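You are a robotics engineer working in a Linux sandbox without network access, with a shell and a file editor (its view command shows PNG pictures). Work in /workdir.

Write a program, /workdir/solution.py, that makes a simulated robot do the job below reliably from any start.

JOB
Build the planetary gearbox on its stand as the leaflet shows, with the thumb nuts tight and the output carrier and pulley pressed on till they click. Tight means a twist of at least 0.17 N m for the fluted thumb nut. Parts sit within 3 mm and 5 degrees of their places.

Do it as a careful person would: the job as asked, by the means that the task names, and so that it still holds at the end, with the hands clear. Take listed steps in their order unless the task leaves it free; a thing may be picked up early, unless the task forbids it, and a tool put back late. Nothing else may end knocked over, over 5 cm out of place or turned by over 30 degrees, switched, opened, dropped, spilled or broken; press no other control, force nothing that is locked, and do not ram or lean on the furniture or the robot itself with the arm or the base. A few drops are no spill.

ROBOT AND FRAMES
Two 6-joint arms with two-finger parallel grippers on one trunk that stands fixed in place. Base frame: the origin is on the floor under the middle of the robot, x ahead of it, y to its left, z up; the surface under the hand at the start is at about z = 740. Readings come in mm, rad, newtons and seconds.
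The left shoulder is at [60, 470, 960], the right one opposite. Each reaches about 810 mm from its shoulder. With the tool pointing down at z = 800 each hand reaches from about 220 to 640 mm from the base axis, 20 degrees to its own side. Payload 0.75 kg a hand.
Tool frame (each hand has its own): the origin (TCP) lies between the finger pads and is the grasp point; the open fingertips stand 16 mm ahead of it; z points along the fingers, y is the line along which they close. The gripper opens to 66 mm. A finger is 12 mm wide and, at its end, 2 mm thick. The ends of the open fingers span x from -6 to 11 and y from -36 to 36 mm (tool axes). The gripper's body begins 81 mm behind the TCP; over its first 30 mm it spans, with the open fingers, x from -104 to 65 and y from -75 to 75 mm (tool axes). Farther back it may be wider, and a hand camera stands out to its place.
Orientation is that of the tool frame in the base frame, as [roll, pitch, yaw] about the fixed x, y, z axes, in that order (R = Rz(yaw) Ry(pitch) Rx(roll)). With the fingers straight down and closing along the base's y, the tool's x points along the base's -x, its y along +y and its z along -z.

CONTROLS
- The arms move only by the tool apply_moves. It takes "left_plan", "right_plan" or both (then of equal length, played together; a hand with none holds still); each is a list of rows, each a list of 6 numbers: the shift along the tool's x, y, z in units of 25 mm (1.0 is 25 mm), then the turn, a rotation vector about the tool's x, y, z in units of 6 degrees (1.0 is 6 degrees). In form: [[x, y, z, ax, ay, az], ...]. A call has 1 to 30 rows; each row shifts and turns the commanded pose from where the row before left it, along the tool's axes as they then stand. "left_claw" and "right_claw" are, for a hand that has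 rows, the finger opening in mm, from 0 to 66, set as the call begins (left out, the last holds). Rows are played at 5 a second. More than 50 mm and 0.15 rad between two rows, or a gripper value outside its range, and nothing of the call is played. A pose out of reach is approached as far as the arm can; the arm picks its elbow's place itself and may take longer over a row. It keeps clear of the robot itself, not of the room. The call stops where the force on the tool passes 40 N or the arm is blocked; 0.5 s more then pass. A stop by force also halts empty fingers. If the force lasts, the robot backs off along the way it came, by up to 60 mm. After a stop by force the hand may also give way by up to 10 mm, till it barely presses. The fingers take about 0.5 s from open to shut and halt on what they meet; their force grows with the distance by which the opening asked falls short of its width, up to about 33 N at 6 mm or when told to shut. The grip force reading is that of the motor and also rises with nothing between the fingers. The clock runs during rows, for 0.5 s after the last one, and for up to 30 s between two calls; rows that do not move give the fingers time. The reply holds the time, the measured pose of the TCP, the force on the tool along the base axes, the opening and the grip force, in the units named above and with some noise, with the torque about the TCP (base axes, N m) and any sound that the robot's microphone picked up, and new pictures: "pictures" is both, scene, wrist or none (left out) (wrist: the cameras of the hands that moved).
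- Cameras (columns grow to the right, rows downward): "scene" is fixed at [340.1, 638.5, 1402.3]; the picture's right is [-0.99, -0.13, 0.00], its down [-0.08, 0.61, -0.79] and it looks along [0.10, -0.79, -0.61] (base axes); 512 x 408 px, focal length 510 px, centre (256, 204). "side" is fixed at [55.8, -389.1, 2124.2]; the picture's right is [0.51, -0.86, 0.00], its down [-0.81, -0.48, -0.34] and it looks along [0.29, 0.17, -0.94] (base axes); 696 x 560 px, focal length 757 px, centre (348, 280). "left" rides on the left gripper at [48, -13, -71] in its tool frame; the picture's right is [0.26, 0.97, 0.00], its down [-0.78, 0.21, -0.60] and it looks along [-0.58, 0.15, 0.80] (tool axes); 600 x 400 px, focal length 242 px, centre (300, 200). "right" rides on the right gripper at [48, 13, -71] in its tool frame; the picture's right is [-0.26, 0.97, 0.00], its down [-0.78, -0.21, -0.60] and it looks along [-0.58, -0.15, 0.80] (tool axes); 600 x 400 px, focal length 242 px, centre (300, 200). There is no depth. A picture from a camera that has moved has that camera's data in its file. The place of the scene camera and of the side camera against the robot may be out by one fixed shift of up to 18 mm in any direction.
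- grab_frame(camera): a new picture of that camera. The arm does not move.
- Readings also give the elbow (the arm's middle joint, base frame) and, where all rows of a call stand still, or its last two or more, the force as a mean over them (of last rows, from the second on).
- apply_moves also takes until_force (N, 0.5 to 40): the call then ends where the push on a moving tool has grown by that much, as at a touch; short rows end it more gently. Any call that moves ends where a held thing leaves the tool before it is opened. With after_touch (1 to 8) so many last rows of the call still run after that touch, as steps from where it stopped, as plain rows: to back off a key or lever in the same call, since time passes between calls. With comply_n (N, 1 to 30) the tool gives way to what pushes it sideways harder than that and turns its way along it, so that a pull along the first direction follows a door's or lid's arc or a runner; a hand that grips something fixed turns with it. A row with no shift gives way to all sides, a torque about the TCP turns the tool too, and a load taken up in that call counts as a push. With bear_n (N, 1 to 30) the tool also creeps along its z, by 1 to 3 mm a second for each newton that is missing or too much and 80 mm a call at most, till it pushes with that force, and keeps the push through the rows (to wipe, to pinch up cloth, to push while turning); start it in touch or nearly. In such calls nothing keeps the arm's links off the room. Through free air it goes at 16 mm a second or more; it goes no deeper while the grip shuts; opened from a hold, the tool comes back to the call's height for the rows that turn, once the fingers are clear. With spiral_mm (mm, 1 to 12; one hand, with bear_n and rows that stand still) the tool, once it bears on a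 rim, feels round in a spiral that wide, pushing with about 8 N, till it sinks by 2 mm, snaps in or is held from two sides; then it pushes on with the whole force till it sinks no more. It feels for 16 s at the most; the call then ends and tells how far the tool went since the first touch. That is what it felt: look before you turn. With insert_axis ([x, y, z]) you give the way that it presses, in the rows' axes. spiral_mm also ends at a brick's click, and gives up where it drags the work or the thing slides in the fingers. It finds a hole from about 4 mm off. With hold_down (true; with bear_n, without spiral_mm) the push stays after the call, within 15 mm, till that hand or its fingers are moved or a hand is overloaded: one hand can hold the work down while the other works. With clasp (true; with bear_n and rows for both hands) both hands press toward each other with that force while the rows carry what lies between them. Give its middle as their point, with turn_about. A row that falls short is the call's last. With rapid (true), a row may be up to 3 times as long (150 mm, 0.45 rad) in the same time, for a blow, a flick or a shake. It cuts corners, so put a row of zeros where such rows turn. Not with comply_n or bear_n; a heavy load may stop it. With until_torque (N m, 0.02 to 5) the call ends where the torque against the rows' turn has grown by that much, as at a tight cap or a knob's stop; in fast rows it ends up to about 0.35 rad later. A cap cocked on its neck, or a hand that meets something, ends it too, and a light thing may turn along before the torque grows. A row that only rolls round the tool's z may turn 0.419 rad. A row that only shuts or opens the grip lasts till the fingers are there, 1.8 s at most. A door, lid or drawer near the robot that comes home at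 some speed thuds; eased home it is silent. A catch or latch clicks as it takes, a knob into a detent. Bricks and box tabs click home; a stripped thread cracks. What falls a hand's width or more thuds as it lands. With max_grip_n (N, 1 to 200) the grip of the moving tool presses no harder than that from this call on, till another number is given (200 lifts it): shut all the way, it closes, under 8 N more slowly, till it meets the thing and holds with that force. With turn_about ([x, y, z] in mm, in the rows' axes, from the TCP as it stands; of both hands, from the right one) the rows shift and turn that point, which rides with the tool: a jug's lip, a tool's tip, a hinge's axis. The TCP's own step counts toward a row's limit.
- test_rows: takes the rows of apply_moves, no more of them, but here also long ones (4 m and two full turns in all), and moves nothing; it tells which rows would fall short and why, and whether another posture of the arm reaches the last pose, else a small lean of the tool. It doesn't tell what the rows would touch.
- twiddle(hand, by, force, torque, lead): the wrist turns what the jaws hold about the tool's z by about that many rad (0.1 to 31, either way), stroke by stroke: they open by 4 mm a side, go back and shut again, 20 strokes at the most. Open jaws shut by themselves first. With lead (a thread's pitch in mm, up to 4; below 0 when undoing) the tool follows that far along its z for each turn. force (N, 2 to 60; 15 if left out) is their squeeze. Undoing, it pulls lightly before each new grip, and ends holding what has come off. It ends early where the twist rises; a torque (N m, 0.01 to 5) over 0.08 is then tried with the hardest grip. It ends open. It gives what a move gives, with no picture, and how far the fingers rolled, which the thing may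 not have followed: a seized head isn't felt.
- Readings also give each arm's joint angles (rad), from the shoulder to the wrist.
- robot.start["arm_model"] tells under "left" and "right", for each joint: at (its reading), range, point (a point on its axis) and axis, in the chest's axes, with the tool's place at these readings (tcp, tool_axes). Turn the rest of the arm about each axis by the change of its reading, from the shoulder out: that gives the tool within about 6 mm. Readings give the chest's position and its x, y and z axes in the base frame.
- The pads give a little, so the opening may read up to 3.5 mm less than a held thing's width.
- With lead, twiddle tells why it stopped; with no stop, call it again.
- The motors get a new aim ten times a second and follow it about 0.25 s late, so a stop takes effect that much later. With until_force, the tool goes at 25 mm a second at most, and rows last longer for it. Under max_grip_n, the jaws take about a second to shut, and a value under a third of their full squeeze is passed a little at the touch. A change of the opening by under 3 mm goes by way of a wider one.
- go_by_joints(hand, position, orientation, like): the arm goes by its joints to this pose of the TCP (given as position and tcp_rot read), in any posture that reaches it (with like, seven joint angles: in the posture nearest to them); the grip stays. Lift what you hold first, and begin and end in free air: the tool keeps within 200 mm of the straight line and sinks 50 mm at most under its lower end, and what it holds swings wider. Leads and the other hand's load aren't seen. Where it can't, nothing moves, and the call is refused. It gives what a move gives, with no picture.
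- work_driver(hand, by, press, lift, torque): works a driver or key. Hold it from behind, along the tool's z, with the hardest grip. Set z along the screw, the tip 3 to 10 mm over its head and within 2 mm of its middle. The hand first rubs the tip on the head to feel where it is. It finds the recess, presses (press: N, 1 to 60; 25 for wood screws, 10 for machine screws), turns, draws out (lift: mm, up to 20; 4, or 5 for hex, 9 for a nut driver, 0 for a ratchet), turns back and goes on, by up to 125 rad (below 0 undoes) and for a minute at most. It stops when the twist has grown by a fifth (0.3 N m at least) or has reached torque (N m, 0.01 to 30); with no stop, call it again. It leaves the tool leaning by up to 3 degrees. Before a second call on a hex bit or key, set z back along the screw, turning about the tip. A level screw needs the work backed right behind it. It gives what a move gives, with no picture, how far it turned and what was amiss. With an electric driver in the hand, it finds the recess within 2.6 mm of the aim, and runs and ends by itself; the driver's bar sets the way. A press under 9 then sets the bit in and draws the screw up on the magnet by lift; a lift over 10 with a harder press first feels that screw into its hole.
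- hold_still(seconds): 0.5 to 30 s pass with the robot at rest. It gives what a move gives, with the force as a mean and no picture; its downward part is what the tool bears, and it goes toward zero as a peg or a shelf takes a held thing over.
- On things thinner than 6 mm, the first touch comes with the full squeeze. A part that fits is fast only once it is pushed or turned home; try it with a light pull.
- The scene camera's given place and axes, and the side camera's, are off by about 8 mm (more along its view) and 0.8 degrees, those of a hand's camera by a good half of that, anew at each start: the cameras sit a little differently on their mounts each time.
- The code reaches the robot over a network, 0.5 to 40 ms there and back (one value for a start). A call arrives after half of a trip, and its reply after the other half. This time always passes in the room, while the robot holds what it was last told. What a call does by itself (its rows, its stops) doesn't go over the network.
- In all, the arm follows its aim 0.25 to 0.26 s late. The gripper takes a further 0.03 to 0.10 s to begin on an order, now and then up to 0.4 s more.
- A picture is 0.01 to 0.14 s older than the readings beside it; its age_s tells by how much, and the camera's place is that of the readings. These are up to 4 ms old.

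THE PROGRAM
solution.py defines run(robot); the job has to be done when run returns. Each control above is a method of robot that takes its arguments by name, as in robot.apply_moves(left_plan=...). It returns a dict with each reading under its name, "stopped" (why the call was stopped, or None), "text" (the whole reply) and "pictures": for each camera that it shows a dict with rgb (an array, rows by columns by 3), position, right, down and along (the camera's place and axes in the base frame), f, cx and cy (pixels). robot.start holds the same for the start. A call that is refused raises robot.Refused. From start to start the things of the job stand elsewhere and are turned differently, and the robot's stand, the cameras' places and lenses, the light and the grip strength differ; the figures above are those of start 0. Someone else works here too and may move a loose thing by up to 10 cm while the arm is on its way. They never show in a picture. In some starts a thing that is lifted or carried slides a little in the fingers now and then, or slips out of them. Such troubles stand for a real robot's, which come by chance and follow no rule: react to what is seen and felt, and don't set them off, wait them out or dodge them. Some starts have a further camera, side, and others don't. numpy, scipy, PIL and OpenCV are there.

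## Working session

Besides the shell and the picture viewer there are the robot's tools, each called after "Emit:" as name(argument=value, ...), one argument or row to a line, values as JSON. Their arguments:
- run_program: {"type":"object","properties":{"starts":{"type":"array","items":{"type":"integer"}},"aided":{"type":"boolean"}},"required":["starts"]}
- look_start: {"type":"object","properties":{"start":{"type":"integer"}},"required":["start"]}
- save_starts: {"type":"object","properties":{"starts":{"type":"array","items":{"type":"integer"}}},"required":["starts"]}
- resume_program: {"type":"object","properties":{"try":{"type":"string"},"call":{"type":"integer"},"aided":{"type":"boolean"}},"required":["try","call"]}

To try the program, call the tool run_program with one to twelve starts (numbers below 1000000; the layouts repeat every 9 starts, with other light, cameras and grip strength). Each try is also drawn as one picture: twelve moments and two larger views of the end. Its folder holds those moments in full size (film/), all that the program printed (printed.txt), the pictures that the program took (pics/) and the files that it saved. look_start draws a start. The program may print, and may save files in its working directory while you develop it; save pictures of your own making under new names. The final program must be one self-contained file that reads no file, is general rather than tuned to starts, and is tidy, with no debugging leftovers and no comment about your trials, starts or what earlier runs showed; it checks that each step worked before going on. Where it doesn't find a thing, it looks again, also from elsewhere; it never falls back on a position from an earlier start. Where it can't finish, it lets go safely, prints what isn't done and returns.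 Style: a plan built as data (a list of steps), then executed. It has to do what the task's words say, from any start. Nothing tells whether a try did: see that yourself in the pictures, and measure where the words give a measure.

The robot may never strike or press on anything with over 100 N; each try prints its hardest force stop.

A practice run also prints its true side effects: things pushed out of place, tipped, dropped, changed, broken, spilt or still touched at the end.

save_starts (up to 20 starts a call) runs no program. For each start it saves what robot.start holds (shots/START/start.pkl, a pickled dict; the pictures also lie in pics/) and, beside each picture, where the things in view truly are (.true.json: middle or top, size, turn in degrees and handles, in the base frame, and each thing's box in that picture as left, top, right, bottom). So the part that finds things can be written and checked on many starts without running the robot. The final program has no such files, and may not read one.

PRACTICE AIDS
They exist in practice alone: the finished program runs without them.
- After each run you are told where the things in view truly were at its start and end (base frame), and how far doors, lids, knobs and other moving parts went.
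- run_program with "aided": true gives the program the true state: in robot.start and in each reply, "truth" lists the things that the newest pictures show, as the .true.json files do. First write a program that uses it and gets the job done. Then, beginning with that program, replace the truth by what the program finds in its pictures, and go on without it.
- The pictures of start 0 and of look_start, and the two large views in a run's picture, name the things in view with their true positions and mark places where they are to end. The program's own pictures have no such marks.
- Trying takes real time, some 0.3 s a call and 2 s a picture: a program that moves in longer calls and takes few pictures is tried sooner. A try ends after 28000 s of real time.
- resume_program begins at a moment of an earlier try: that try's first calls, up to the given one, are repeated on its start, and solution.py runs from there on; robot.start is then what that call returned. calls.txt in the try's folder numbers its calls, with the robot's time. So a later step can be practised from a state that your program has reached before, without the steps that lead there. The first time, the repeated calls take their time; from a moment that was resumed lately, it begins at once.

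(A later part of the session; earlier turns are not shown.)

Emit:
run_program(
  starts=[0,1,2,3,4,5,6,7,8],
  aided=true,
)

```text
start 0: the program ran to its end; ended at 2512 s after 803 calls; force stops 0; side effects: none; picture: runs/036_start0/film.png
truly, at the start (base frame, mm): sun gear middle [351.0, -125.0, 749.0], turned -113.0 degrees; bare stepper motor middle [408.0, -50.0, 771.0], turned -55.0 degrees; ring gear housing middle [639.0, 43.0, 751.0], turned -88.0 degrees; pinned planet carrier middle [616.0, 197.0, 755.0], turned -69.0 degrees; bearing bridge middle [654.0, -227.0, 758.0], turned -88.0 degrees; sealed bearing middle [575.0, -262.0, 744.0], turned -115.0 degrees; spacer collar middle [474.0, -424.0, 744.0], turned -96.0 degrees; planet gear middle [453.0, -200.0, 749.0], turned 68.0 degrees; planet gear middle [440.0, -275.0, 749.0], turned 150.0 degrees; planet gear middle [450.0, -138.0, 749.0], turned 18.0 degrees; planet gear middle [548.0, -204.0, 749.0], turned 87.0 degrees; output carrier middle [557.0, -354.0, 765.0], turned -91.0 degrees; belt pulley middle [342.0, -339.0, 748.0], turned -108.0 degrees; fluted thumb nut middle [633.0, -425.0, 748.0], turned -78.0 degrees; fluted thumb nut middle [706.0, -447.0, 748.0], turned -114.0 degrees; fluted thumb nut middle [435.0, -505.0, 748.0], turned -64.0 degrees
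truly, at the end (base frame, mm): sun gear middle [342.0, -118.0, 749.0], turned -119.0 degrees; bare stepper motor middle [365.0, 59.0, 771.0], turned 89.0 degrees; ring gear housing middle [639.0, 43.0, 751.0], turned -88.0 degrees; pinned planet carrier middle [616.0, 197.0, 755.0], turned -69.0 degrees; bearing bridge middle [654.0, -227.0, 758.0], turned -88.0 degrees; sealed bearing middle [575.0, -262.0, 744.0], turned -115.0 degrees; spacer collar middle [474.0, -424.0, 744.0], turned -96.0 degrees; planet gear middle [453.0, -200.0, 749.0], turned 68.0 degrees; planet gear middle [440.0, -275.0, 749.0], turned 150.0 degrees; planet gear middle [450.0, -138.0, 749.0], turned 18.0 degrees; planet gear middle [548.0, -204.0, 749.0], turned 87.0 degrees; output carrier middle [557.0, -354.0, 765.0], turned -91.0 degrees; belt pulley middle [360.0, -171.0, 748.0], turned 125.0 degrees; fluted thumb nut middle [500.0, -185.0, 748.0], turned 134.0 degrees; fluted thumb nut middle [706.0, -447.0, 748.0], turned -114.0 degrees; fluted thumb nut middle [435.0, -505.0, 748.0], turned -64.0 degrees
motor True 154
nut True 123
pulley True 308

start 1: the program ran to its end; ended at 1440 s after 528 calls; force stops 0; side effects: none; picture: runs/036_start1/film.png
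truly, at the start (base frame, mm): sun gear middle [466.0, -68.0, 749.0], turned -94.0 degrees; bare stepper motor middle [391.0, 6.0, 771.0], turned -89.0 degrees; ring gear housing middle [695.0, 153.0, 751.0], turned -89.0 degrees; pinned planet carrier middle [466.0, 134.0, 755.0], turned -54.0 degrees; bearing bridge middle [657.0, -192.0, 758.0], turned -79.0 degrees; sealed bearing middle [733.0, -299.0, 744.0], turned -114.0 degrees; spacer collar middle [619.0, -384.0, 744.0], turned -124.0 degrees; planet gear middle [470.0, -131.0, 749.0], turned 84.0 degrees; planet gear middle [384.0, -215.0, 749.0], turned 109.0 degrees; planet gear middle [558.0, -133.0, 749.0], turned 38.0 degrees; planet gear middle [527.0, -227.0, 749.0], turned 108.0 degrees; output carrier middle [633.0, -305.0, 765.0], turned -61.0 degrees; belt pulley middle [494.0, -365.0, 748.0], turned -61.0 degrees; fluted thumb nut middle [747.0, -395.0, 748.0], turned -66.0 degrees; fluted thumb nut middle [628.0, -449.0, 748.0], turned -123.0 degrees; fluted thumb nut middle [443.0, -391.0, 748.0], turned -114.0 degrees
truly, at the end (base frame, mm): sun gear middle [466.0, -68.0, 749.0], turned -94.0 degrees; bare stepper motor middle [391.0, 6.0, 771.0], turned -89.0 degrees; ring gear housing middle [241.0, 26.0, 751.0], turned -63.0 degrees; pinned planet carrier middle [466.0, 134.0, 755.0], turned -54.0 degrees; bearing bridge middle [657.0, -192.0, 758.0], turned -79.0 degrees; sealed bearing middle [733.0, -299.0, 744.0], turned -114.0 degrees; spacer collar middle [425.0, -162.0, 744.0], turned 32.0 degrees; planet gear middle [470.0, -131.0, 749.0], turned 84.0 degrees; planet gear middle [384.0, -215.0, 749.0], turned 109.0 degrees; planet gear middle [366.0, -40.0, 749.0],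 turned 60.0 degrees; planet gear middle [527.0, -227.0, 749.0], turned 108.0 degrees; output carrier middle [633.0, -305.0, 765.0], turned -61.0 degrees; belt pulley middle [494.0, -365.0, 748.0], turned -61.0 degrees; fluted thumb nut middle [747.0, -395.0, 748.0], turned -66.0 degrees; fluted thumb nut middle [628.0, -449.0, 748.0], turned -123.0 degrees; fluted thumb nut middle [443.0, -391.0, 748.0], turned -114.0 degrees
ring None 283
planet True 37
collar True 49

start 2: the program ran to its end; ended at 1109 s after 390 calls; force stops 0; side effects: none; picture: runs/036_start2/film.png
truly, at the start (base frame, mm): sun gear middle [438.0, -141.0, 749.0], turned -70.0 degrees; bare stepper motor middle [526.0, 107.0, 771.0], turned -113.0 degrees; ring gear housing middle [655.0, 83.0, 751.0], turned -95.0 degrees; pinned planet carrier middle [429.0, 160.0, 755.0], turned -75.0 degrees; bearing bridge middle [688.0, -173.0, 758.0], turned -95.0 degrees; sealed bearing middle [684.0, -326.0, 744.0], turned -104.0 degrees; spacer collar middle [614.0, -384.0, 744.0], turned -105.0 degrees; planet gear middle [397.0, -201.0, 749.0], turned 76.0 degrees; planet gear middle [502.0, -222.0, 749.0], turned 137.0 degrees; planet gear middle [492.0, -123.0, 749.0], turned 47.0 degrees; planet gear middle [603.0, -184.0, 749.0], turned 72.0 degrees; output carrier middle [595.0, -302.0, 765.0], turned -56.0 degrees; belt pulley middle [430.0, -365.0, 748.0], turned -122.0 degrees; fluted thumb nut middle [718.0, -396.0, 748.0], turned -96.0 degrees; fluted thumb nut middle [616.0, -469.0, 748.0], turned -59.0 degrees; fluted thumb nut middle [565.0, -412.0, 748.0], turned -119.0 degrees
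truly, at the end (base frame, mm): sun gear middle [427.0, -25.0, 749.0], turned -134.0 degrees; bare stepper motor middle [526.0, 107.0, 771.0], turned -113.0 degrees; ring gear housing middle [655.0, 83.0, 751.0], turned -95.0 degrees; pinned planet carrier middle [346.0, 1.0, 755.0], turned 180.0 degrees; bearing bridge middle [688.0, -173.0, 758.0], turned -95.0 degrees; sealed bearing middle [426.0, -167.0, 744.0], turned 8.0 degrees; spacer collar middle [614.0, -384.0, 744.0], turned -105.0 degrees; planet gear middle [397.0, -201.0, 749.0], turned 76.0 degrees; planet gear middle [502.0, -222.0, 749.0], turned 137.0 degrees; planet gear middle [492.0, -123.0, 749.0], turned 47.0 degrees; planet gear middle [603.0, -184.0, 749.0], turned 72.0 degrees; output carrier middle [595.0, -302.0, 765.0], turned -56.0 degrees; belt pulley middle [430.0, -365.0, 748.0], turned -122.0 degrees; fluted thumb nut middle [718.0, -396.0, 748.0], turned -96.0 degrees; fluted thumb nut middle [616.0, -469.0, 748.0], turned -59.0 degrees; fluted thumb nut middle [565.0, -412.0, 748.0], turned -119.0 degrees
carrier True 51
sun True 89
bearing True 45

start 3: the program ran to its end; ended at 3598 s after 1167 calls; force stops 21, the hardest at 61 N; side effects: none; picture: runs/036_start3/film.png
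truly, at the start (base frame, mm): sun gear middle [505.0, -155.0, 749.0], turned -81.0 degrees; bare stepper motor middle [487.0, 75.0, 771.0], turned -92.0 degrees; ring gear housing middle [680.0, 121.0, 751.0], turned -76.0 degrees; pinned planet carrier middle [424.0, 165.0, 755.0], turned -106.0 degrees; bearing bridge middle [684.0, -98.0, 758.0], turned -108.0 degrees; sealed bearing middle [703.0, -248.0, 744.0], turned -57.0 degrees; spacer collar middle [600.0, -416.0, 744.0], turned -52.0 degrees; planet gear middle [383.0, -115.0, 749.0], turned 40.0 degrees; planet gear middle [379.0, -266.0, 749.0], turned 111.0 degrees; planet gear middle [468.0, -73.0, 749.0], turned -7.0 degrees; planet gear middle [473.0, -205.0, 749.0], turned 101.0 degrees; output carrier middle [590.0, -305.0, 765.0], turned -68.0 degrees; belt pulley middle [437.0, -263.0, 748.0], turned -107.0 degrees; fluted thumb nut middle [674.0, -320.0, 748.0], turned -79.0 degrees; fluted thumb nut middle [723.0, -402.0, 748.0], turned -67.0 degrees; fluted thumb nut middle [533.0, -434.0, 748.0], turned -119.0 degrees
truly, at the end (base frame, mm): sun gear middle [505.0, -155.0, 749.0], turned -81.0 degrees; bare stepper motor middle [361.0, 96.0, 771.0], turned -166.0 degrees; ring gear housing middle [680.0, 121.0, 751.0], turned -76.0 degrees; pinned planet carrier middle [424.0, 165.0, 755.0], turned -106.0 degrees; bearing bridge middle [684.0, -98.0, 758.0], turned -108.0 degrees; sealed bearing middle [703.0, -248.0, 744.0], turned -57.0 degrees; spacer collar middle [600.0, -416.0, 744.0], turned -52.0 degrees; planet gear middle [383.0, -115.0, 749.0], turned 40.0 degrees; planet gear middle [379.0, -266.0, 749.0], turned 111.0 degrees; planet gear middle [468.0, -73.0, 749.0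], turned -7.0 degrees; planet gear middle [473.0, -205.0, 749.0], turned 101.0 degrees; output carrier middle [338.0, -373.0, 765.0], turned -1.0 degrees; belt pulley middle [437.0, -263.0, 748.0], turned -107.0 degrees; fluted thumb nut middle [420.0, -313.0, 748.0], turned 150.0 degrees; fluted thumb nut middle [723.0, -402.0, 748.0], turned -67.0 degrees; fluted thumb nut middle [533.0, -434.0, 748.0], turned -119.0 degrees
output True 308
nut True 46
motor True 555

start 4: the program ran to its end; ended at 3599 s after 1216 calls; force stops 0; side effects: none; picture: runs/036_start4/film.png
truly, at the start (base frame, mm): sun gear middle [505.0, -64.0, 749.0], turned -104.0 degrees; bare stepper motor middle [480.0, 69.0, 771.0], turned -103.0 degrees; ring gear housing middle [659.0, 117.0, 751.0], turned -94.0 degrees; pinned planet carrier middle [430.0, 209.0, 755.0], turned -92.0 degrees; bearing bridge middle [658.0, -197.0, 758.0], turned -96.0 degrees; sealed bearing middle [696.0, -285.0, 744.0], turned -91.0 degrees; spacer collar middle [589.0, -415.0, 744.0], turned -75.0 degrees; planet gear middle [444.0, -208.0, 749.0], turned 103.0 degrees; planet gear middle [483.0, -315.0, 749.0], turned 122.0 degrees; planet gear middle [498.0, -175.0, 749.0], turned 32.0 degrees; planet gear middle [441.0, -128.0, 749.0], turned 100.0 degrees; output carrier middle [585.0, -305.0, 765.0], turned -60.0 degrees; belt pulley middle [418.0, -347.0, 748.0], turned -111.0 degrees; fluted thumb nut middle [715.0, -377.0, 748.0], turned -79.0 degrees; fluted thumb nut middle [598.0, -468.0, 748.0], turned -84.0 degrees; fluted thumb nut middle [467.0, -428.0, 748.0], turned -69.0 degrees
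truly, at the end (base frame, mm): sun gear middle [506.0, -64.0, 749.0], turned -105.0 degrees; bare stepper motor middle [480.0, 69.0, 771.0], turned -103.0 degrees; ring gear housing middle [659.0, 117.0, 751.0], turned -94.0 degrees; pinned planet carrier middle [430.0, 209.0, 755.0], turned -92.0 degrees; bearing bridge middle [353.0, 19.0, 758.0], turned 41.0 degrees; sealed bearing middle [696.0, -285.0, 744.0], turned -91.0 degrees; spacer collar middle [589.0, -415.0, 744.0], turned -75.0 degrees; planet gear middle [444.0, -208.0, 749.0], turned 103.0 degrees; planet gear middle [483.0, -315.0, 749.0], turned 122.0 degrees; planet gear middle [304.0, -97.0, 749.0], turned 120.0 degrees; planet gear middle [441.0, -128.0, 749.0], turned 100.0 degrees; output carrier middle [585.0, -305.0, 765.0], turned -60.0 degrees; belt pulley middle [336.0, -86.0, 748.0], turned -83.0 degrees; fluted thumb nut middle [715.0, -377.0, 748.0], turned -79.0 degrees; fluted thumb nut middle [598.0, -468.0, 748.0], turned -84.0 degrees; fluted thumb nut middle [467.0, -428.0, 748.0], turned -69.0 degrees
bridge True 59
pulley True 475
planet None 491

start 5: the program ran to its end; ended at 2976 s after 993 calls; force stops 25, the hardest at 57 N; side effects: none; picture: runs/036_start5/film.png
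truly, at the start (base frame, mm): sun gear middle [501.0, -97.0, 749.0], turned -72.0 degrees; bare stepper motor middle [444.0, 21.0, 771.0], turned -74.0 degrees; ring gear housing middle [654.0, 131.0, 751.0], turned -105.0 degrees; pinned planet carrier middle [519.0, 227.0, 755.0], turned -92.0 degrees; bearing bridge middle [686.0, -221.0, 758.0], turned -100.0 degrees; sealed bearing middle [661.0, -320.0, 744.0], turned -79.0 degrees; spacer collar middle [498.0, -313.0, 744.0], turned -68.0 degrees; planet gear middle [448.0, -152.0, 749.0], turned 94.0 degrees; planet gear middle [504.0, -259.0, 749.0], turned 102.0 degrees; planet gear middle [504.0, -160.0, 749.0], turned 55.0 degrees; planet gear middle [587.0, -192.0, 749.0], turned 42.0 degrees; output carrier middle [585.0, -305.0, 765.0], turned -60.0 degrees; belt pulley middle [446.0, -273.0, 748.0], turned -55.0 degrees; fluted thumb nut middle [699.0, -382.0, 748.0], turned -63.0 degrees; fluted thumb nut middle [510.0, -397.0, 748.0], turned -126.0 degrees; fluted thumb nut middle [455.0, -382.0, 748.0], turned -51.0 degrees
truly, at the end (base frame, mm): sun gear middle [501.0, -97.0, 749.0], turned -72.0 degrees; bare stepper motor middle [452.0, -66.0, 771.0], turned 89.0 degrees; ring gear housing middle [654.0, 131.0, 751.0], turned -105.0 degrees; pinned planet carrier middle [272.0, 160.0, 755.0], turned -152.0 degrees; bearing bridge middle [686.0, -221.0, 758.0], turned -100.0 degrees; sealed bearing middle [661.0, -320.0, 744.0], turned -79.0 degrees; spacer collar middle [498.0, -313.0, 744.0], turned -68.0 degrees; planet gear middle [448.0, -152.0, 749.0], turned 94.0 degrees; planet gear middle [504.0, -259.0, 749.0], turned 102.0 degrees; planet gear middle [504.0, -160.0, 749.0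], turned 55.0 degrees; planet gear middle [587.0, -192.0, 749.0], turned 42.0 degrees; output carrier middle [585.0, -305.0, 765.0], turned -60.0 degrees; belt pulley middle [446.0, -273.0, 748.0], turned -55.0 degrees; fluted thumb nut middle [400.0, -146.0, 748.0], turned -31.0 degrees; fluted thumb nut middle [510.0, -397.0, 748.0], turned -126.0 degrees; fluted thumb nut middle [455.0, -382.0, 748.0], turned -51.0 degrees
motor True 128
carrier True 48
nut True 594

start 6: the program ran to its end; ended at 1911 s after 647 calls; force stops 0; side effects: none; picture: runs/036_start6/film.png
truly, at the start (base frame, mm): sun gear middle [507.0, -106.0, 749.0], turned -104.0 degrees; bare stepper motor middle [463.0, 24.0, 771.0], turned -116.0 degrees; ring gear housing middle [689.0, 139.0, 751.0], turned -103.0 degrees; pinned planet carrier middle [455.0, 138.0, 755.0], turned -66.0 degrees; bearing bridge middle [675.0, -137.0, 758.0], turned -114.0 degrees; sealed bearing middle [703.0, -294.0, 744.0], turned -60.0 degrees; spacer collar middle [497.0, -250.0, 744.0], turned -55.0 degrees; planet gear middle [435.0, -224.0, 749.0], turned 85.0 degrees; planet gear middle [481.0, -296.0, 749.0], turned 166.0 degrees; planet gear middle [558.0, -169.0, 749.0], turned 29.0 degrees; planet gear middle [452.0, -134.0, 749.0], turned 103.0 degrees; output carrier middle [585.0, -305.0, 765.0], turned -60.0 degrees; belt pulley middle [408.0, -292.0, 748.0], turned -56.0 degrees; fluted thumb nut middle [758.0, -291.0, 748.0], turned -109.0 degrees; fluted thumb nut middle [671.0, -362.0, 748.0], turned -84.0 degrees; fluted thumb nut middle [572.0, -390.0, 748.0], turned -60.0 degrees
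truly, at the end (base frame, mm): sun gear middle [377.0, -36.0, 749.0], turned 106.0 degrees; bare stepper motor middle [463.0, 24.0, 771.0], turned -116.0 degrees; ring gear housing middle [281.0, 143.0, 751.0], turned -89.0 degrees; pinned planet carrier middle [455.0, 138.0, 755.0], turned -66.0 degrees; bearing bridge middle [675.0, -137.0, 758.0], turned -114.0 degrees; sealed bearing middle [703.0, -294.0, 744.0], turned -60.0 degrees; spacer collar middle [497.0, -250.0, 744.0], turned -55.0 degrees; planet gear middle [435.0, -224.0, 749.0], turned 85.0 degrees; planet gear middle [481.0, -296.0, 749.0], turned 166.0 degrees; planet gear middle [558.0, -169.0, 749.0], turned 29.0 degrees; planet gear middle [452.0, -134.0, 749.0], turned 103.0 degrees; output carrier middle [296.0, -98.0, 765.0], turned -45.0 degrees; belt pulley middle [408.0, -292.0, 748.0], turned -56.0 degrees; fluted thumb nut middle [758.0, -291.0, 748.0], turned -109.0 degrees; fluted thumb nut middle [671.0, -362.0, 748.0], turned -84.0 degrees; fluted thumb nut middle [572.0, -390.0, 748.0], turned -60.0 degrees
ring True 53
output True 104
sun True 210

start 7: the program ran to its end; ended at 1649 s after 623 calls; force stops 0; side effects: gb bridge is still touched; picture: runs/036_start7/film.png
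truly, at the start (base frame, mm): sun gear middle [441.0, -136.0, 749.0], turned -93.0 degrees; bare stepper motor middle [411.0, -2.0, 771.0], turned -62.0 degrees; ring gear housing middle [657.0, 91.0, 751.0], turned -85.0 degrees; pinned planet carrier middle [499.0, 187.0, 755.0], turned -101.0 degrees; bearing bridge middle [679.0, -167.0, 758.0], turned -113.0 degrees; sealed bearing middle [708.0, -278.0, 744.0], turned -63.0 degrees; spacer collar middle [599.0, -412.0, 744.0], turned -96.0 degrees; planet gear middle [471.0, -212.0, 749.0], turned 80.0 degrees; planet gear middle [469.0, -284.0, 749.0], turned 158.0 degrees; planet gear middle [482.0, -64.0, 749.0], turned -15.0 degrees; planet gear middle [586.0, -163.0, 749.0], turned 103.0 degrees; output carrier middle [579.0, -299.0, 765.0], turned -88.0 degrees; belt pulley middle [467.0, -370.0, 748.0], turned -109.0 degrees; fluted thumb nut middle [737.0, -401.0, 748.0], turned -117.0 degrees; fluted thumb nut middle [657.0, -384.0, 748.0], turned -110.0 degrees; fluted thumb nut middle [560.0, -394.0, 748.0], turned -100.0 degrees
truly, at the end (base frame, mm): sun gear middle [441.0, -136.0, 749.0], turned -93.0 degrees; bare stepper motor middle [411.0, -2.0, 771.0], turned -62.0 degrees; ring gear housing middle [657.0, 91.0, 751.0], turned -85.0 degrees; pinned planet carrier middle [499.0, 187.0, 755.0], turned -101.0 degrees; bearing bridge middle [208.0, -68.0, 758.0], turned -4.0 degrees; sealed bearing middle [708.0, -278.0, 744.0], turned -63.0 degrees; spacer collar middle [599.0, -412.0, 744.0], turned -96.0 degrees; planet gear middle [471.0, -212.0, 749.0], turned 80.0 degrees; planet gear middle [469.0, -284.0, 749.0], turned 158.0 degrees; planet gear middle [482.0, -64.0, 749.0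], turned -15.0 degrees; planet gear middle [586.0, -163.0, 749.0], turned 103.0 degrees; output carrier middle [579.0, -299.0, 765.0], turned -88.0 degrees; belt pulley middle [414.0, -182.0, 748.0], turned 28.0 degrees; fluted thumb nut middle [737.0, -401.0, 748.0], turned -117.0 degrees; fluted thumb nut middle [333.0, -178.0, 747.0], turned -56.0 degrees; fluted thumb nut middle [560.0, -394.0, 748.0], turned -100.0 degrees
bridge the bridge was not found again
nut the nut was not found again
pulley True 181

start 8: the program ran to its end; ended at 2738 s after 919 calls; force stops 0; side effects: none; picture: runs/036_start8/film.png
truly, at the start (base frame, mm): sun gear middle [466.0, -81.0, 749.0], turned -116.0 degrees; bare stepper motor middle [436.0, 22.0, 771.0], turned -110.0 degrees; ring gear housing middle [630.0, 79.0, 751.0], turned -88.0 degrees; pinned planet carrier middle [561.0, 208.0, 755.0], turned -43.0 degrees; bearing bridge middle [674.0, -162.0, 758.0], turned -100.0 degrees; sealed bearing middle [686.0, -329.0, 744.0], turned -63.0 degrees; spacer collar middle [514.0, -340.0, 744.0], turned -117.0 degrees; planet gear middle [404.0, -187.0, 749.0], turned 40.0 degrees; planet gear middle [441.0, -251.0, 749.0], turned 113.0 degrees; planet gear middle [544.0, -118.0, 749.0], turned 22.0 degrees; planet gear middle [478.0, -153.0, 749.0], turned 88.0 degrees; output carrier middle [597.0, -301.0, 765.0], turned -53.0 degrees; belt pulley middle [416.0, -310.0, 748.0], turned -114.0 degrees; fluted thumb nut middle [700.0, -259.0, 748.0], turned -64.0 degrees; fluted thumb nut middle [743.0, -353.0, 748.0], turned -86.0 degrees; fluted thumb nut middle [475.0, -411.0, 748.0], turned -106.0 degrees
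truly, at the end (base frame, mm): sun gear middle [466.0, -81.0, 749.0], turned -116.0 degrees; bare stepper motor middle [436.0, 22.0, 771.0], turned -110.0 degrees; ring gear housing middle [630.0, 79.0, 751.0], turned -88.0 degrees; pinned planet carrier middle [333.0, 194.0, 755.0], turned 135.0 degrees; bearing bridge middle [674.0, -162.0, 758.0], turned -100.0 degrees; sealed bearing middle [686.0, -329.0, 744.0], turned -63.0 degrees; spacer collar middle [514.0, -340.0, 744.0], turned -117.0 degrees; planet gear middle [406.0, -201.0, 749.0], turned 61.0 degrees; planet gear middle [441.0, -251.0, 749.0], turned 113.0 degrees; planet gear middle [489.0, -91.0, 749.0], turned 146.0 degrees; planet gear middle [477.0, -154.0, 749.0], turned 62.0 degrees; output carrier middle [354.0, -136.0, 765.0], turned 151.0 degrees; belt pulley middle [416.0, -310.0, 748.0], turned -114.0 degrees; fluted thumb nut middle [700.0, -259.0, 748.0], turned -64.0 degrees; fluted thumb nut middle [743.0, -353.0, 748.0], turned -86.0 degrees; fluted thumb nut middle [475.0, -411.0, 748.0], turned -106.0 degrees
carrier True 248
planet True 50
output True 52
```

```bash
cd /workdir && cat > v/k.sh <<'EOF'
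#!/bin/bash
# key notes: run a b
awk -v a=${2:-0} -v b=${3:-99999} '{n=substr($1,2)+0} n>=a&&n<=b' runs/$1/notes.txt | grep -E "${G:-DROP|FAR|CLOSE|POOR|PICK|PUT DOWN|MISHAP|RESULT|GAP|LOST|Unfin|Error|STOP}" | sed 's/score //;s/stopped in row [0-9]* ([a-z]* hand): //;s/; the commanded pose is now the measured one//' | cut -c1-${W:-130}
EOF
chmod +x v/k.sh; echo 1; v/k.sh 036_start1 60 360; echo 7; v/k.sh 036_start7 0 420
```

```text
1
[61] FAR ring 290 -51 -2.71/0.14 at 299 -52 904 tilt 87 truth 301 -46 899 tilt 102
[70] FAR ring 233 11 0.71/0.65 at 234 21 750 tilt 0 truth 241 26 751 tilt 0
[73] STOP right None ["w 3: the arm would meet the robot's body; short by 3.0 mm and 0.0 rad)"] 1.61 0.73 1.42 2.22 -1.22 1.99
[82] STOP right None ["w 3: the arm would meet the robot's body; short by 7.0 mm and 0.0 rad)"] 1.23 0.71 1.21 0.29 1.12 1.75
[84] CLOSE ring 0.88/0.71 at 234 21 750 tilt 0 truth 241 26 751 tilt 0
[84] PICK ring right 37.4 34.0 roll 0.0 9.4 26.4 11.3
[88] STOP right None ["w 5: the arm would meet the robot's body; short by 5.0 mm and 0.0 rad)"] 1.33 0.50 1.86 2.20 -0.47 1.41
[90] STOP right None [": the arm would meet the robot's body; short by 36.0 mm and 0.035 rad)"] 1.33 0.50 1.86 2.19 -0.47 1.41
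[91] STOP right None [": the arm would meet the robot's body; short by 36.0 mm and 0.035 rad)"] 1.33 0.50 1.86 2.19 -0.47 1.41
[92] STOP right None [": the arm would meet the robot's body; short by 37.0 mm and 0.035 rad)"] 1.33 0.50 1.86 2.19 -0.47 1.41
[93] STOP right None [": the arm would meet the robot's body; short by 24.0 mm and 0.035 rad)"] 1.33 0.50 1.86 2.19 -0.47 1.41
[95] STOP right None [": the arm would meet the robot's body; short by 26.0 mm and 0.017 rad)"] 1.33 0.50 1.86 2.19 -0.47 1.41
[96] STOP right None [": the arm would meet the robot's body; short by 28.0 mm and 0.017 rad)"] 1.33 0.50 1.86 2.19 -0.47 1.41
[97] STOP right None [": the arm would meet the robot's body; short by 26.0 mm and 0.017 rad)"] 1.33 0.50 1.86 2.19 -0.47 1.41
[98] STOP right None [": the arm would meet the robot's body; short by 26.0 mm and 0.017 rad)"] 1.33 0.50 1.86 2.19 -0.47 1.41
[99] STOP right None [": the arm would meet the robot's body; short by 26.0 mm and 0.017 rad)"] 1.33 0.50 1.86 2.19 -0.47 1.41
[100] STOP right None [": the arm would meet the robot's body; short by 26.0 mm and 0.017 rad)"] 1.33 0.50 1.86 2.19 -0.47 1.41
[101] STOP right None [": the arm would meet the robot's body; short by 27.0 mm and 0.017 rad)"] 1.33 0.50 1.87 2.19 -0.47 1.41
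[102] STOP right None [": the arm would meet the robot's body; short by 25.0 mm and 0.017 rad)"] 1.33 0.50 1.86 2.19 -0.47 1.41
[103] GAP 0.0
[104] MISHAP the fingers did not close on it
[115] FAR ring 230 25 0.74/0.66 at 234 21 750 tilt 0 truth 241 26 751 tilt 0
[117] STOP right None [" 4: the arm would meet the robot's body; short by 26.0 mm and 0.0 rad)"] 1.45 0.52 1.82 1.83 -0.60 1.83
[126] STOP right None ["w 3: the arm would meet the robot's body; short by 7.0 mm and 0.0 rad)"] 1.23 0.71 1.22 0.29 1.13 1.76
[128] CLOSE ring 0.92/0.71 at 234 21 750 tilt 0 truth 241 26 751 tilt 0
[128] PICK ring right 37.4 34.0 roll 0.0 9.4 26.4 11.3
[129] STOP right None ["an't take that pose from this posture; short by 11.0 mm and 0.052 rad)"] 1.33 0.37 1.65 1.98 0.02 1.09
[130] STOP right None ["an't take that pose from this posture; short by 15.0 mm and 0.052 rad)"] 1.33 0.36 1.66 2.01 0.01 1.06
[134] STOP right None [" 6: the arm would meet the robot's body; short by 21.0 mm and 0.0 rad)"] 1.33 0.51 1.85 2.19 -0.46 1.42
[136] STOP right None [": the arm would meet the robot's body; short by 33.0 mm and 0.035 rad)"] 1.33 0.51 1.85 2.19 -0.46 1.42
[137] STOP right None [": the arm would meet the robot's body; short by 36.0 mm and 0.035 rad)"] 1.33 0.51 1.85 2.19 -0.46 1.42
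[138] STOP right None [": the arm would meet the robot's body; short by 38.0 mm and 0.035 rad)"] 1.33 0.51 1.85 2.19 -0.46 1.42
[139] STOP right None [": the arm would meet the robot's body; short by 24.0 mm and 0.035 rad)"] 1.33 0.51 1.85 2.19 -0.46 1.42
[141] STOP right None [": the arm would meet the robot's body; short by 26.0 mm and 0.017 rad)"] 1.33 0.51 1.85 2.19 -0.46 1.42
[142] STOP right None [": the arm would meet the robot's body; short by 26.0 mm and 0.017 rad)"] 1.33 0.51 1.85 2.19 -0.46 1.42
[143] STOP right None [": the arm would meet the robot's body; short by 26.0 mm and 0.017 rad)"] 1.33 0.51 1.85 2.19 -0.46 1.42
[144] STOP right None [": the arm would meet the robot's body; short by 26.0 mm and 0.017 rad)"] 1.33 0.51 1.85 2.19 -0.46 1.42
[145] STOP right None [": the arm would meet the robot's body; short by 26.0 mm and 0.017 rad)"] 1.33 0.51 1.85 2.19 -0.46 1.42
[146] STOP right None [": the arm would meet the robot's body; short by 25.0 mm and 0.017 rad)"] 1.33 0.51 1.85 2.19 -0.46 1.42
[147] STOP right None [": the arm would meet the robot's body; short by 27.0 mm and 0.017 rad)"] 1.33 0.51 1.85 2.19 -0.46 1.42
[148] STOP right None [": the arm would meet the robot's body; short by 26.0 mm and 0.017 rad)"] 1.33 0.51 1.85 2.19 -0.46 1.42
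[149] GAP 0.0
[150] MISHAP the fingers did not close on it
[161] FAR ring 230 25 0.75/0.67 at 234 21 750 tilt 0 truth 241 26 751 tilt 0
[163] STOP right None [" 4: the arm would meet the robot's body; short by 12.0 mm and 0.0 rad)"] 1.44 0.52 1.82 1.83 -0.59 1.82
[172] STOP right None ["w 3: the arm would meet the robot's body; short by 6.0 mm and 0.0 rad)"] 1.23 0.71 1.23 0.29 1.12 1.75
[174] CLOSE ring 0.93/0.72 at 234 21 750 tilt 0 truth 241 26 751 tilt 0
[174] PICK ring right 37.4 34.0 roll 0.0 9.4 26.4 11.3
[178] STOP right None ["w 5: the arm would meet the robot's body; short by 4.0 mm and 0.0 rad)"] 1.32 0.50 1.86 2.20 -0.47 1.40
[180] STOP right None [": the arm would meet the robot's body; short by 37.0 mm and 0.035 rad)"] 1.32 0.50 1.86 2.20 -0.47 1.40
[181] STOP right None [": the arm would meet the robot's body; short by 36.0 mm and 0.035 rad)"] 1.32 0.50 1.86 2.20 -0.47 1.40
[182] STOP right None [": the arm would meet the robot's body; short by 35.0 mm and 0.035 rad)"] 1.32 0.50 1.86 2.20 -0.47 1.40
[183] STOP right None [": the arm would meet the robot's body; short by 23.0 mm and 0.035 rad)"] 1.32 0.50 1.86 2.20 -0.47 1.40
[185] STOP right None [": the arm would meet the robot's body; short by 26.0 mm and 0.017 rad)"] 1.32 0.50 1.87 2.20 -0.46 1.40
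[186] STOP right None [": the arm would meet the robot's body; short by 23.0 mm and 0.017 rad)"] 1.32 0.50 1.87 2.20 -0.46 1.40
[187] STOP right None [": the arm would meet the robot's body; short by 25.0 mm and 0.017 rad)"] 1.32 0.50 1.87 2.20 -0.46 1.40
[188] STOP right None [": the arm would meet the robot's body; short by 24.0 mm and 0.017 rad)"] 1.32 0.50 1.87 2.20 -0.46 1.40
[189] STOP right None [": the arm would meet the robot's body; short by 24.0 mm and 0.017 rad)"] 1.32 0.50 1.87 2.20 -0.46 1.40
[190] STOP right None [": the arm would meet the robot's body; short by 24.0 mm and 0.017 rad)"] 1.32 0.50 1.87 2.20 -0.46 1.40
[191] STOP right None [": the arm would meet the robot's body; short by 24.0 mm and 0.017 rad)"] 1.32 0.50 1.87 2.20 -0.46 1.40
[192] STOP right None [": the arm would meet the robot's body; short by 25.0 mm and 0.017 rad)"] 1.32 0.50 1.87 2.20 -0.46 1.40
[193] GAP 0.0
[194] MISHAP the fingers did not close on it
[204] STOP right None ["an't take that pose from this posture; short by 14.0 mm and 0.052 rad)"] 1.27 0.03 2.20 1.29 -0.02 2.00
[206] FAR ring 230 25 0.75/0.66 at 233 21 750 tilt 0 truth 241 26 751 tilt 0
[208] STOP right None [" 4: the arm would meet the robot's body; short by 11.0 mm and 0.0 rad)"] 1.44 0.52 1.82 1.83 -0.59 1.84
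[215] STOP right None ["can't take that pose from this posture; short by 6.0 mm and 0.035 rad)"] 1.25 0.64 1.14 1.74 -0.00 1.14
[217] STOP right None ["w 3: the arm would meet the robot's body; short by 5.0 mm and 0.0 rad)"] 1.23 0.71 1.22 0.29 1.12 1.74
[219] CLOSE ring 0.92/0.72 at 234 21 750 tilt 0 truth 241 26 751 tilt 0
[219] PICK ring right 37.4 34.0 roll 0.0 9.4 26.4 11.3
[220] STOP right None ["an't take that pose from this posture; short by 12.0 mm and 0.052 rad)"] 1.33 0.37 1.65 1.86 0.02 1.21
[224] STOP right None [" 6: the arm would meet the robot's body; short by 24.0 mm and 0.0 rad)"] 1.33 0.51 1.85 2.20 -0.47 1.40
[226] STOP right None [": the arm would meet the robot's body; short by 38.0 mm and 0.035 rad)"] 1.33 0.51 1.85 2.20 -0.47 1.40
[227] STOP right None [": the arm would meet the robot's body; short by 38.0 mm and 0.035 rad)"] 1.33 0.51 1.85 2.20 -0.47 1.40
[228] STOP right None [": the arm would meet the robot's body; short by 39.0 mm and 0.035 rad)"] 1.33 0.51 1.85 2.20 -0.47 1.40
[229] STOP right None [": the arm would meet the robot's body; short by 24.0 mm and 0.035 rad)"] 1.33 0.51 1.85 2.20 -0.47 1.40
[231] STOP right None [": the arm would meet the robot's body; short by 28.0 mm and 0.017 rad)"] 1.33 0.51 1.85 2.20 -0.47 1.40
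[232] STOP right None [": the arm would meet the robot's body; short by 28.0 mm and 0.017 rad)"] 1.33 0.51 1.85 2.20 -0.47 1.40
[233] STOP right None [": the arm would meet the robot's body; short by 26.0 mm and 0.017 rad)"] 1.33 0.51 1.85 2.20 -0.47 1.40
[234] STOP right None [": the arm would meet the robot's body; short by 27.0 mm and 0.017 rad)"] 1.33 0.51 1.85 2.20 -0.47 1.40
[235] STOP right None [": the arm would meet the robot's body; short by 26.0 mm and 0.017 rad)"] 1.33 0.51 1.85 2.20 -0.47 1.40
[236] STOP right None [": the arm would meet the robot's body; short by 26.0 mm and 0.017 rad)"] 1.33 0.51 1.85 2.20 -0.47 1.40
[237] STOP right None [": the arm would meet the robot's body; short by 25.0 mm and 0.017 rad)"] 1.33 0.51 1.85 2.20 -0.47 1.40
[238] STOP right None [": the arm would meet the robot's body; short by 27.0 mm and 0.017 rad)"] 1.33 0.51 1.85 2.20 -0.47 1.40
[239] GAP 0.0
[240] MISHAP the fingers did not close on it
[251] FAR ring 230 25 0.73/0.65 at 233 21 750 tilt 0 truth 241 26 751 tilt 0
[254] STOP right None [" 4: the arm would meet the robot's body; short by 25.0 mm and 0.0 rad)"] 1.61 0.72 1.43 2.22 -1.21 2.00
[263] STOP right None ["w 3: the arm would meet the robot's body; short by 7.0 mm and 0.0 rad)"] 1.23 0.71 1.21 0.29 1.12 1.75
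[265] CLOSE ring 0.91/0.72 at 234 21 750 tilt 0 truth 241 26 751 tilt 0
[265] PICK ring right 37.4 34.0 roll 0.0 9.4 26.4 11.3
[269] STOP right None ["w 5: the arm would meet the robot's body; short by 5.0 mm and 0.0 rad)"] 1.32 0.50 1.86 2.21 -0.47 1.38
[271] STOP right None [": the arm would meet the robot's body; short by 37.0 mm and 0.035 rad)"] 1.32 0.50 1.86 2.21 -0.46 1.38
[272] STOP right None [": the arm would meet the robot's body; short by 37.0 mm and 0.035 rad)"] 1.32 0.50 1.86 2.21 -0.46 1.38
[273] STOP right None [": the arm would meet the robot's body; short by 38.0 mm and 0.035 rad)"] 1.32 0.50 1.86 2.21 -0.46 1.38
[274] STOP right None [": the arm would meet the robot's body; short by 24.0 mm and 0.035 rad)"] 1.32 0.50 1.86 2.21 -0.46 1.38
[276] STOP right None [": the arm would meet the robot's body; short by 26.0 mm and 0.017 rad)"] 1.32 0.50 1.86 2.21 -0.47 1.38
[277] STOP right None [": the arm would meet the robot's body; short by 26.0 mm and 0.017 rad)"] 1.32 0.50 1.86 2.21 -0.46 1.38
[278] STOP right None [": the arm would meet the robot's body; short by 26.0 mm and 0.017 rad)"] 1.32 0.50 1.86 2.21 -0.46 1.38
[279] STOP right None [": the arm would meet the robot's body; short by 26.0 mm and 0.017 rad)"] 1.32 0.50 1.86 2.21 -0.46 1.38
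[280] STOP right None [": the arm would meet the robot's body; short by 27.0 mm and 0.017 rad)"] 1.32 0.50 1.86 2.21 -0.46 1.38
[281] STOP right None [": the arm would meet the robot's body; short by 25.0 mm and 0.017 rad)"] 1.32 0.50 1.86 2.21 -0.46 1.38
[282] STOP right None [": the arm would meet the robot's body; short by 27.0 mm and 0.017 rad)"] 1.32 0.50 1.86 2.21 -0.46 1.38
[283] STOP right None [": the arm would meet the robot's body; short by 27.0 mm and 0.017 rad)"] 1.32 0.50 1.86 2.21 -0.46 1.38
[284] GAP 0.0
[285] MISHAP the fingers did not close on it
[296] FAR ring 230 25 0.75/0.66 at 233 21 750 tilt 0 truth 241 26 751 tilt 0
[299] STOP right None [" 4: the arm would meet the robot's body; short by 25.0 mm and 0.0 rad)"] 1.61 0.73 1.41 2.23 -1.21 1.98
[303] STOP right None ["can't take that pose from this posture; short by 2.0 mm and 0.052 rad)"] 1.29 0.61 1.40 1.29 -0.01 1.83
[309] STOP right None ["w 4: the arm would meet the robot's body; short by 7.0 mm and 0.0 rad)"] 1.23 0.73 1.18 0.29 1.12 1.74
[311] CLOSE ring 0.92/0.72 at 234 21 750 tilt 0 truth 241 26 751 tilt 0
[311] PICK ring right 37.4 34.0 roll 0.0 9.4 26.4 11.3
[315] STOP right None ["w 5: the arm would meet the robot's body; short by 4.0 mm and 0.0 rad)"] 1.33 0.50 1.85 2.21 -0.47 1.40
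[317] STOP right None [": the arm would meet the robot's body; short by 34.0 mm and 0.035 rad)"] 1.33 0.50 1.86 2.21 -0.47 1.40
[318] STOP right None [": the arm would meet the robot's body; short by 37.0 mm and 0.035 rad)"] 1.33 0.50 1.86 2.21 -0.47 1.40
[319] STOP right None [": the arm would meet the robot's body; short by 36.0 mm and 0.035 rad)"] 1.33 0.50 1.86 2.21 -0.47 1.40
[320] STOP right None [": the arm would meet the robot's body; short by 25.0 mm and 0.035 rad)"] 1.33 0.51 1.86 2.21 -0.47 1.40
[322] STOP right None [": the arm would meet the robot's body; short by 27.0 mm and 0.017 rad)"] 1.33 0.51 1.86 2.21 -0.47 1.40
[323] STOP right None [": the arm would meet the robot's body; short by 25.0 mm and 0.017 rad)"] 1.33 0.51 1.86 2.21 -0.47 1.40
[324] STOP right None [": the arm would meet the robot's body; short by 26.0 mm and 0.017 rad)"] 1.33 0.51 1.86 2.21 -0.47 1.40
[325] STOP right None [": the arm would meet the robot's body; short by 26.0 mm and 0.017 rad)"] 1.33 0.51 1.86 2.21 -0.47 1.40
[326] STOP right None [": the arm would meet the robot's body; short by 27.0 mm and 0.017 rad)"] 1.33 0.51 1.86 2.21 -0.47 1.40
[327] STOP right None [": the arm would meet the robot's body; short by 26.0 mm and 0.017 rad)"] 1.33 0.51 1.86 2.21 -0.47 1.40
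[328] STOP right None [": the arm would meet the robot's body; short by 25.0 mm and 0.017 rad)"] 1.33 0.51 1.86 2.21 -0.47 1.40
[329] STOP right None [": the arm would meet the robot's body; short by 27.0 mm and 0.017 rad)"] 1.33 0.51 1.86 2.21 -0.47 1.40
[330] GAP 0.0
[331] MISHAP the fingers did not close on it
[331] RESULT ring None 283 truth [241.0, 26.0, 751.0] yaw -63.0 tilt 0
[331] PICK planet right 83.4 38.0 roll 0.0 14.6 31.6 14.0
[350] DROP planet
[350] LOST at 345.3 -31.5 852.8
7
[41] PICK bridge right 41.9 38.0 roll 0.0 35.6 52.6 12.7
[59] DROP bridge
[59] LOST at 290.7 -47.7 867.6
[73] FAR bridge 291 -48 0.83/0.65 at 331 -72 758 tilt 180 truth 326 -82 758 tilt 180
[86] CLOSE bridge 0.90/0.67 at 332 -72 758 tilt 180 truth 326 -82 758 tilt 180
[86] POOR -inf 5.5 14.0
[86] PICK bridge right -51.5 -58.0 roll 0.1 15.6 32.6 5.5
[103] MISHAP it was not made out in the fingers
[104] PUT DOWN 6.9 270.0 -120.0 tilt 0.0 0.1 75.0 16.1 1
[125] STOP right None ['t 6 at its end (1 is at the shoulder); short by 10.0 mm and 0.052 rad)'] 0.89 -0.28 2.31 0.48 0.13 3.01
[136] FAR bridge 261 -127 0.03/0.16 at 258 -131 758 tilt 0 truth 325 -83 758 tilt 180
[147] FAR bridge 200 -42 0.30/0.32 at 190 -53 773 tilt 90 truth 198 -62 760 tilt 114
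[157] FAR bridge 209 -80 0.29/0.32 at 190 -48 773 tilt 90 truth 201 -64 771 tilt 108
[167] FAR bridge 170 -66 0.29/0.33 at 203 -47 773 tilt 90 truth 198 -62 760 tilt 114
[225] STOP right None ["an't take that pose from this posture; short by 14.0 mm and 0.052 rad)"] 0.58 -0.23 2.41 1.51 -0.02 1.71
[235] STOP left None ["can't take that pose from this posture; short by 18.0 mm and 0.07 rad)"] -0.72 -0.01 2.18 1.50 -0.02 1.62
[260] RESULT bridge the bridge was not found again
[260] PICK nut right 43.9 46.0 roll 0.0 23.0 40.0 13.3
[284] DROP nut
[284] LOST at 370.8 -194.7 806.6
[295] STOP right None ["can't take that pose from this posture; short by 1.0 mm and 0.052 rad)"] 0.77 0.72 1.01 1.74 -0.02 1.38
[297] FAR nut 371 -195 -1.64/0.18 at 372 -197 805 tilt 73 truth 373 -202 813 tilt 71
[342] STOP right None ["an't take that pose from this posture; short by 12.0 mm and 0.052 rad)"] 0.60 -0.39 2.58 1.52 -0.02 1.64
[385] RESULT nut the nut was not found again
[385] PICK pulley right 41.1 38.0 roll -0.0 28.0 45.0 12.7
[406] DROP pulley
[406] LOST at 424.9 -202.4 811.7
[417] FAR pulley 425 -202 0.54/0.67 at 420 -189 752 tilt 57 truth 420 -187 753 tilt 55
```

```bash
cd /workdir && sed -i 's/|STOP}/}/' v/k.sh && G="held|shifted|PUT|MISHAP|STOP|HEARD" W=170 v/k.sh 036_start7 86 127; cat v/pics.py | head -20; grep -o "^\[[0-9]*\] look" runs/036_start7/notes.txt | tr -d '[]a-z' | awk '$1>=95&&$1<=125' | tr '\n' ' '
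```

```text
[103] shifted? 0.23 1.01 0.29 -5.2 2.5 0.4 -5.2 -11.0 -15.0
[103]  held False off -315.7 -93.8 14.6 | -6.7 85.2 -93.5 F 2.5 1.3 -2.7 push -1.6 gap 14.8 truth [326.0, -82.0, 791.0] yaw -22.0 tilt 179
[103] MISHAP it was not made out in the fingers
[104] PUT DOWN 6.9 270.0 -120.0 tilt 0.0 0.1 75.0 16.1 1
[107] shifted? 0.19 1.50 0.24 -4.8 2.6 1.1 -3.2 -6.6 -14.8
[107]  held False off -316.1 -84.3 98.5 | 0.2 -0.9 14.8 F 1.3 2.7 -0.8 push -0.7 gap 14.8 truth [203.0, -75.0, 894.0] yaw 141.0 tilt 105
[109] shifted? 0.16 0.98 0.18 0.8 6.2 0.9 15.1 7.2 -3.9
[109]  held False off -309.1 -86.5 -36.7 | 0.3 -0.0 13.0 F 3.4 -1.1 4.0 push 4.2 gap 14.8 truth [209.0, -66.0, 786.0] yaw 44.0 tilt 108
[125] STOP right None ['t 6 at its end (1 is at the shoulder); short by 10.0 mm and 0.052 rad)'] 0.89 -0.28 2.31 0.48 0.13 3.01
import sys
exec(open('dev.py').read())
def picfiles(d,off=0):
    L=pickle.load(open(f'{d}/log.pkl','rb'))
    fs=sorted((f for f in glob.glob(d+'/pics/*.png') if not os.path.basename(f).startswith('000_')),key=lambda f:int(os.path.basename(f).split('_')[0]))
    ns=[n+1+off for n,(k,kw,o) in enumerate(L) if 'pictures' in kw]
    return dict(zip(ns,fs)),L
def view_at(job,P,L,n):
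    k,kw,o=L[n-1];h='left' if 'left_plan' in kw else 'right';a=job.arms[h=='right']
    o['pictures'][h]['rgb']=np.ascontiguousarray(cv2.imread(P[n])[...,::-1]);a.read(o);return View(a)
if __name__=='__main__':
    ims=[]
    for a in sys.argv[1:]:
        run,ns=a.split(':');d=sorted(glob.glob(f'runs/{run}*'))[-1];P,L=picfiles(d,int(os.environ.get('OFF',0)))
        for n in ns.split(','):
            n=min(P,key=lambda m:abs(m-int(n)));im=gam(cv2.imread(P[n])[...,::-1]).copy();cv2.putText(im,f'{run} {n}',(5,20),0,.6,(255,0,255),2);ims.append(im)
    mont(ims,int(os.environ.get('C',3)),'v/a.png',float(os.environ.get('S',.85)))
103  107  109  
```

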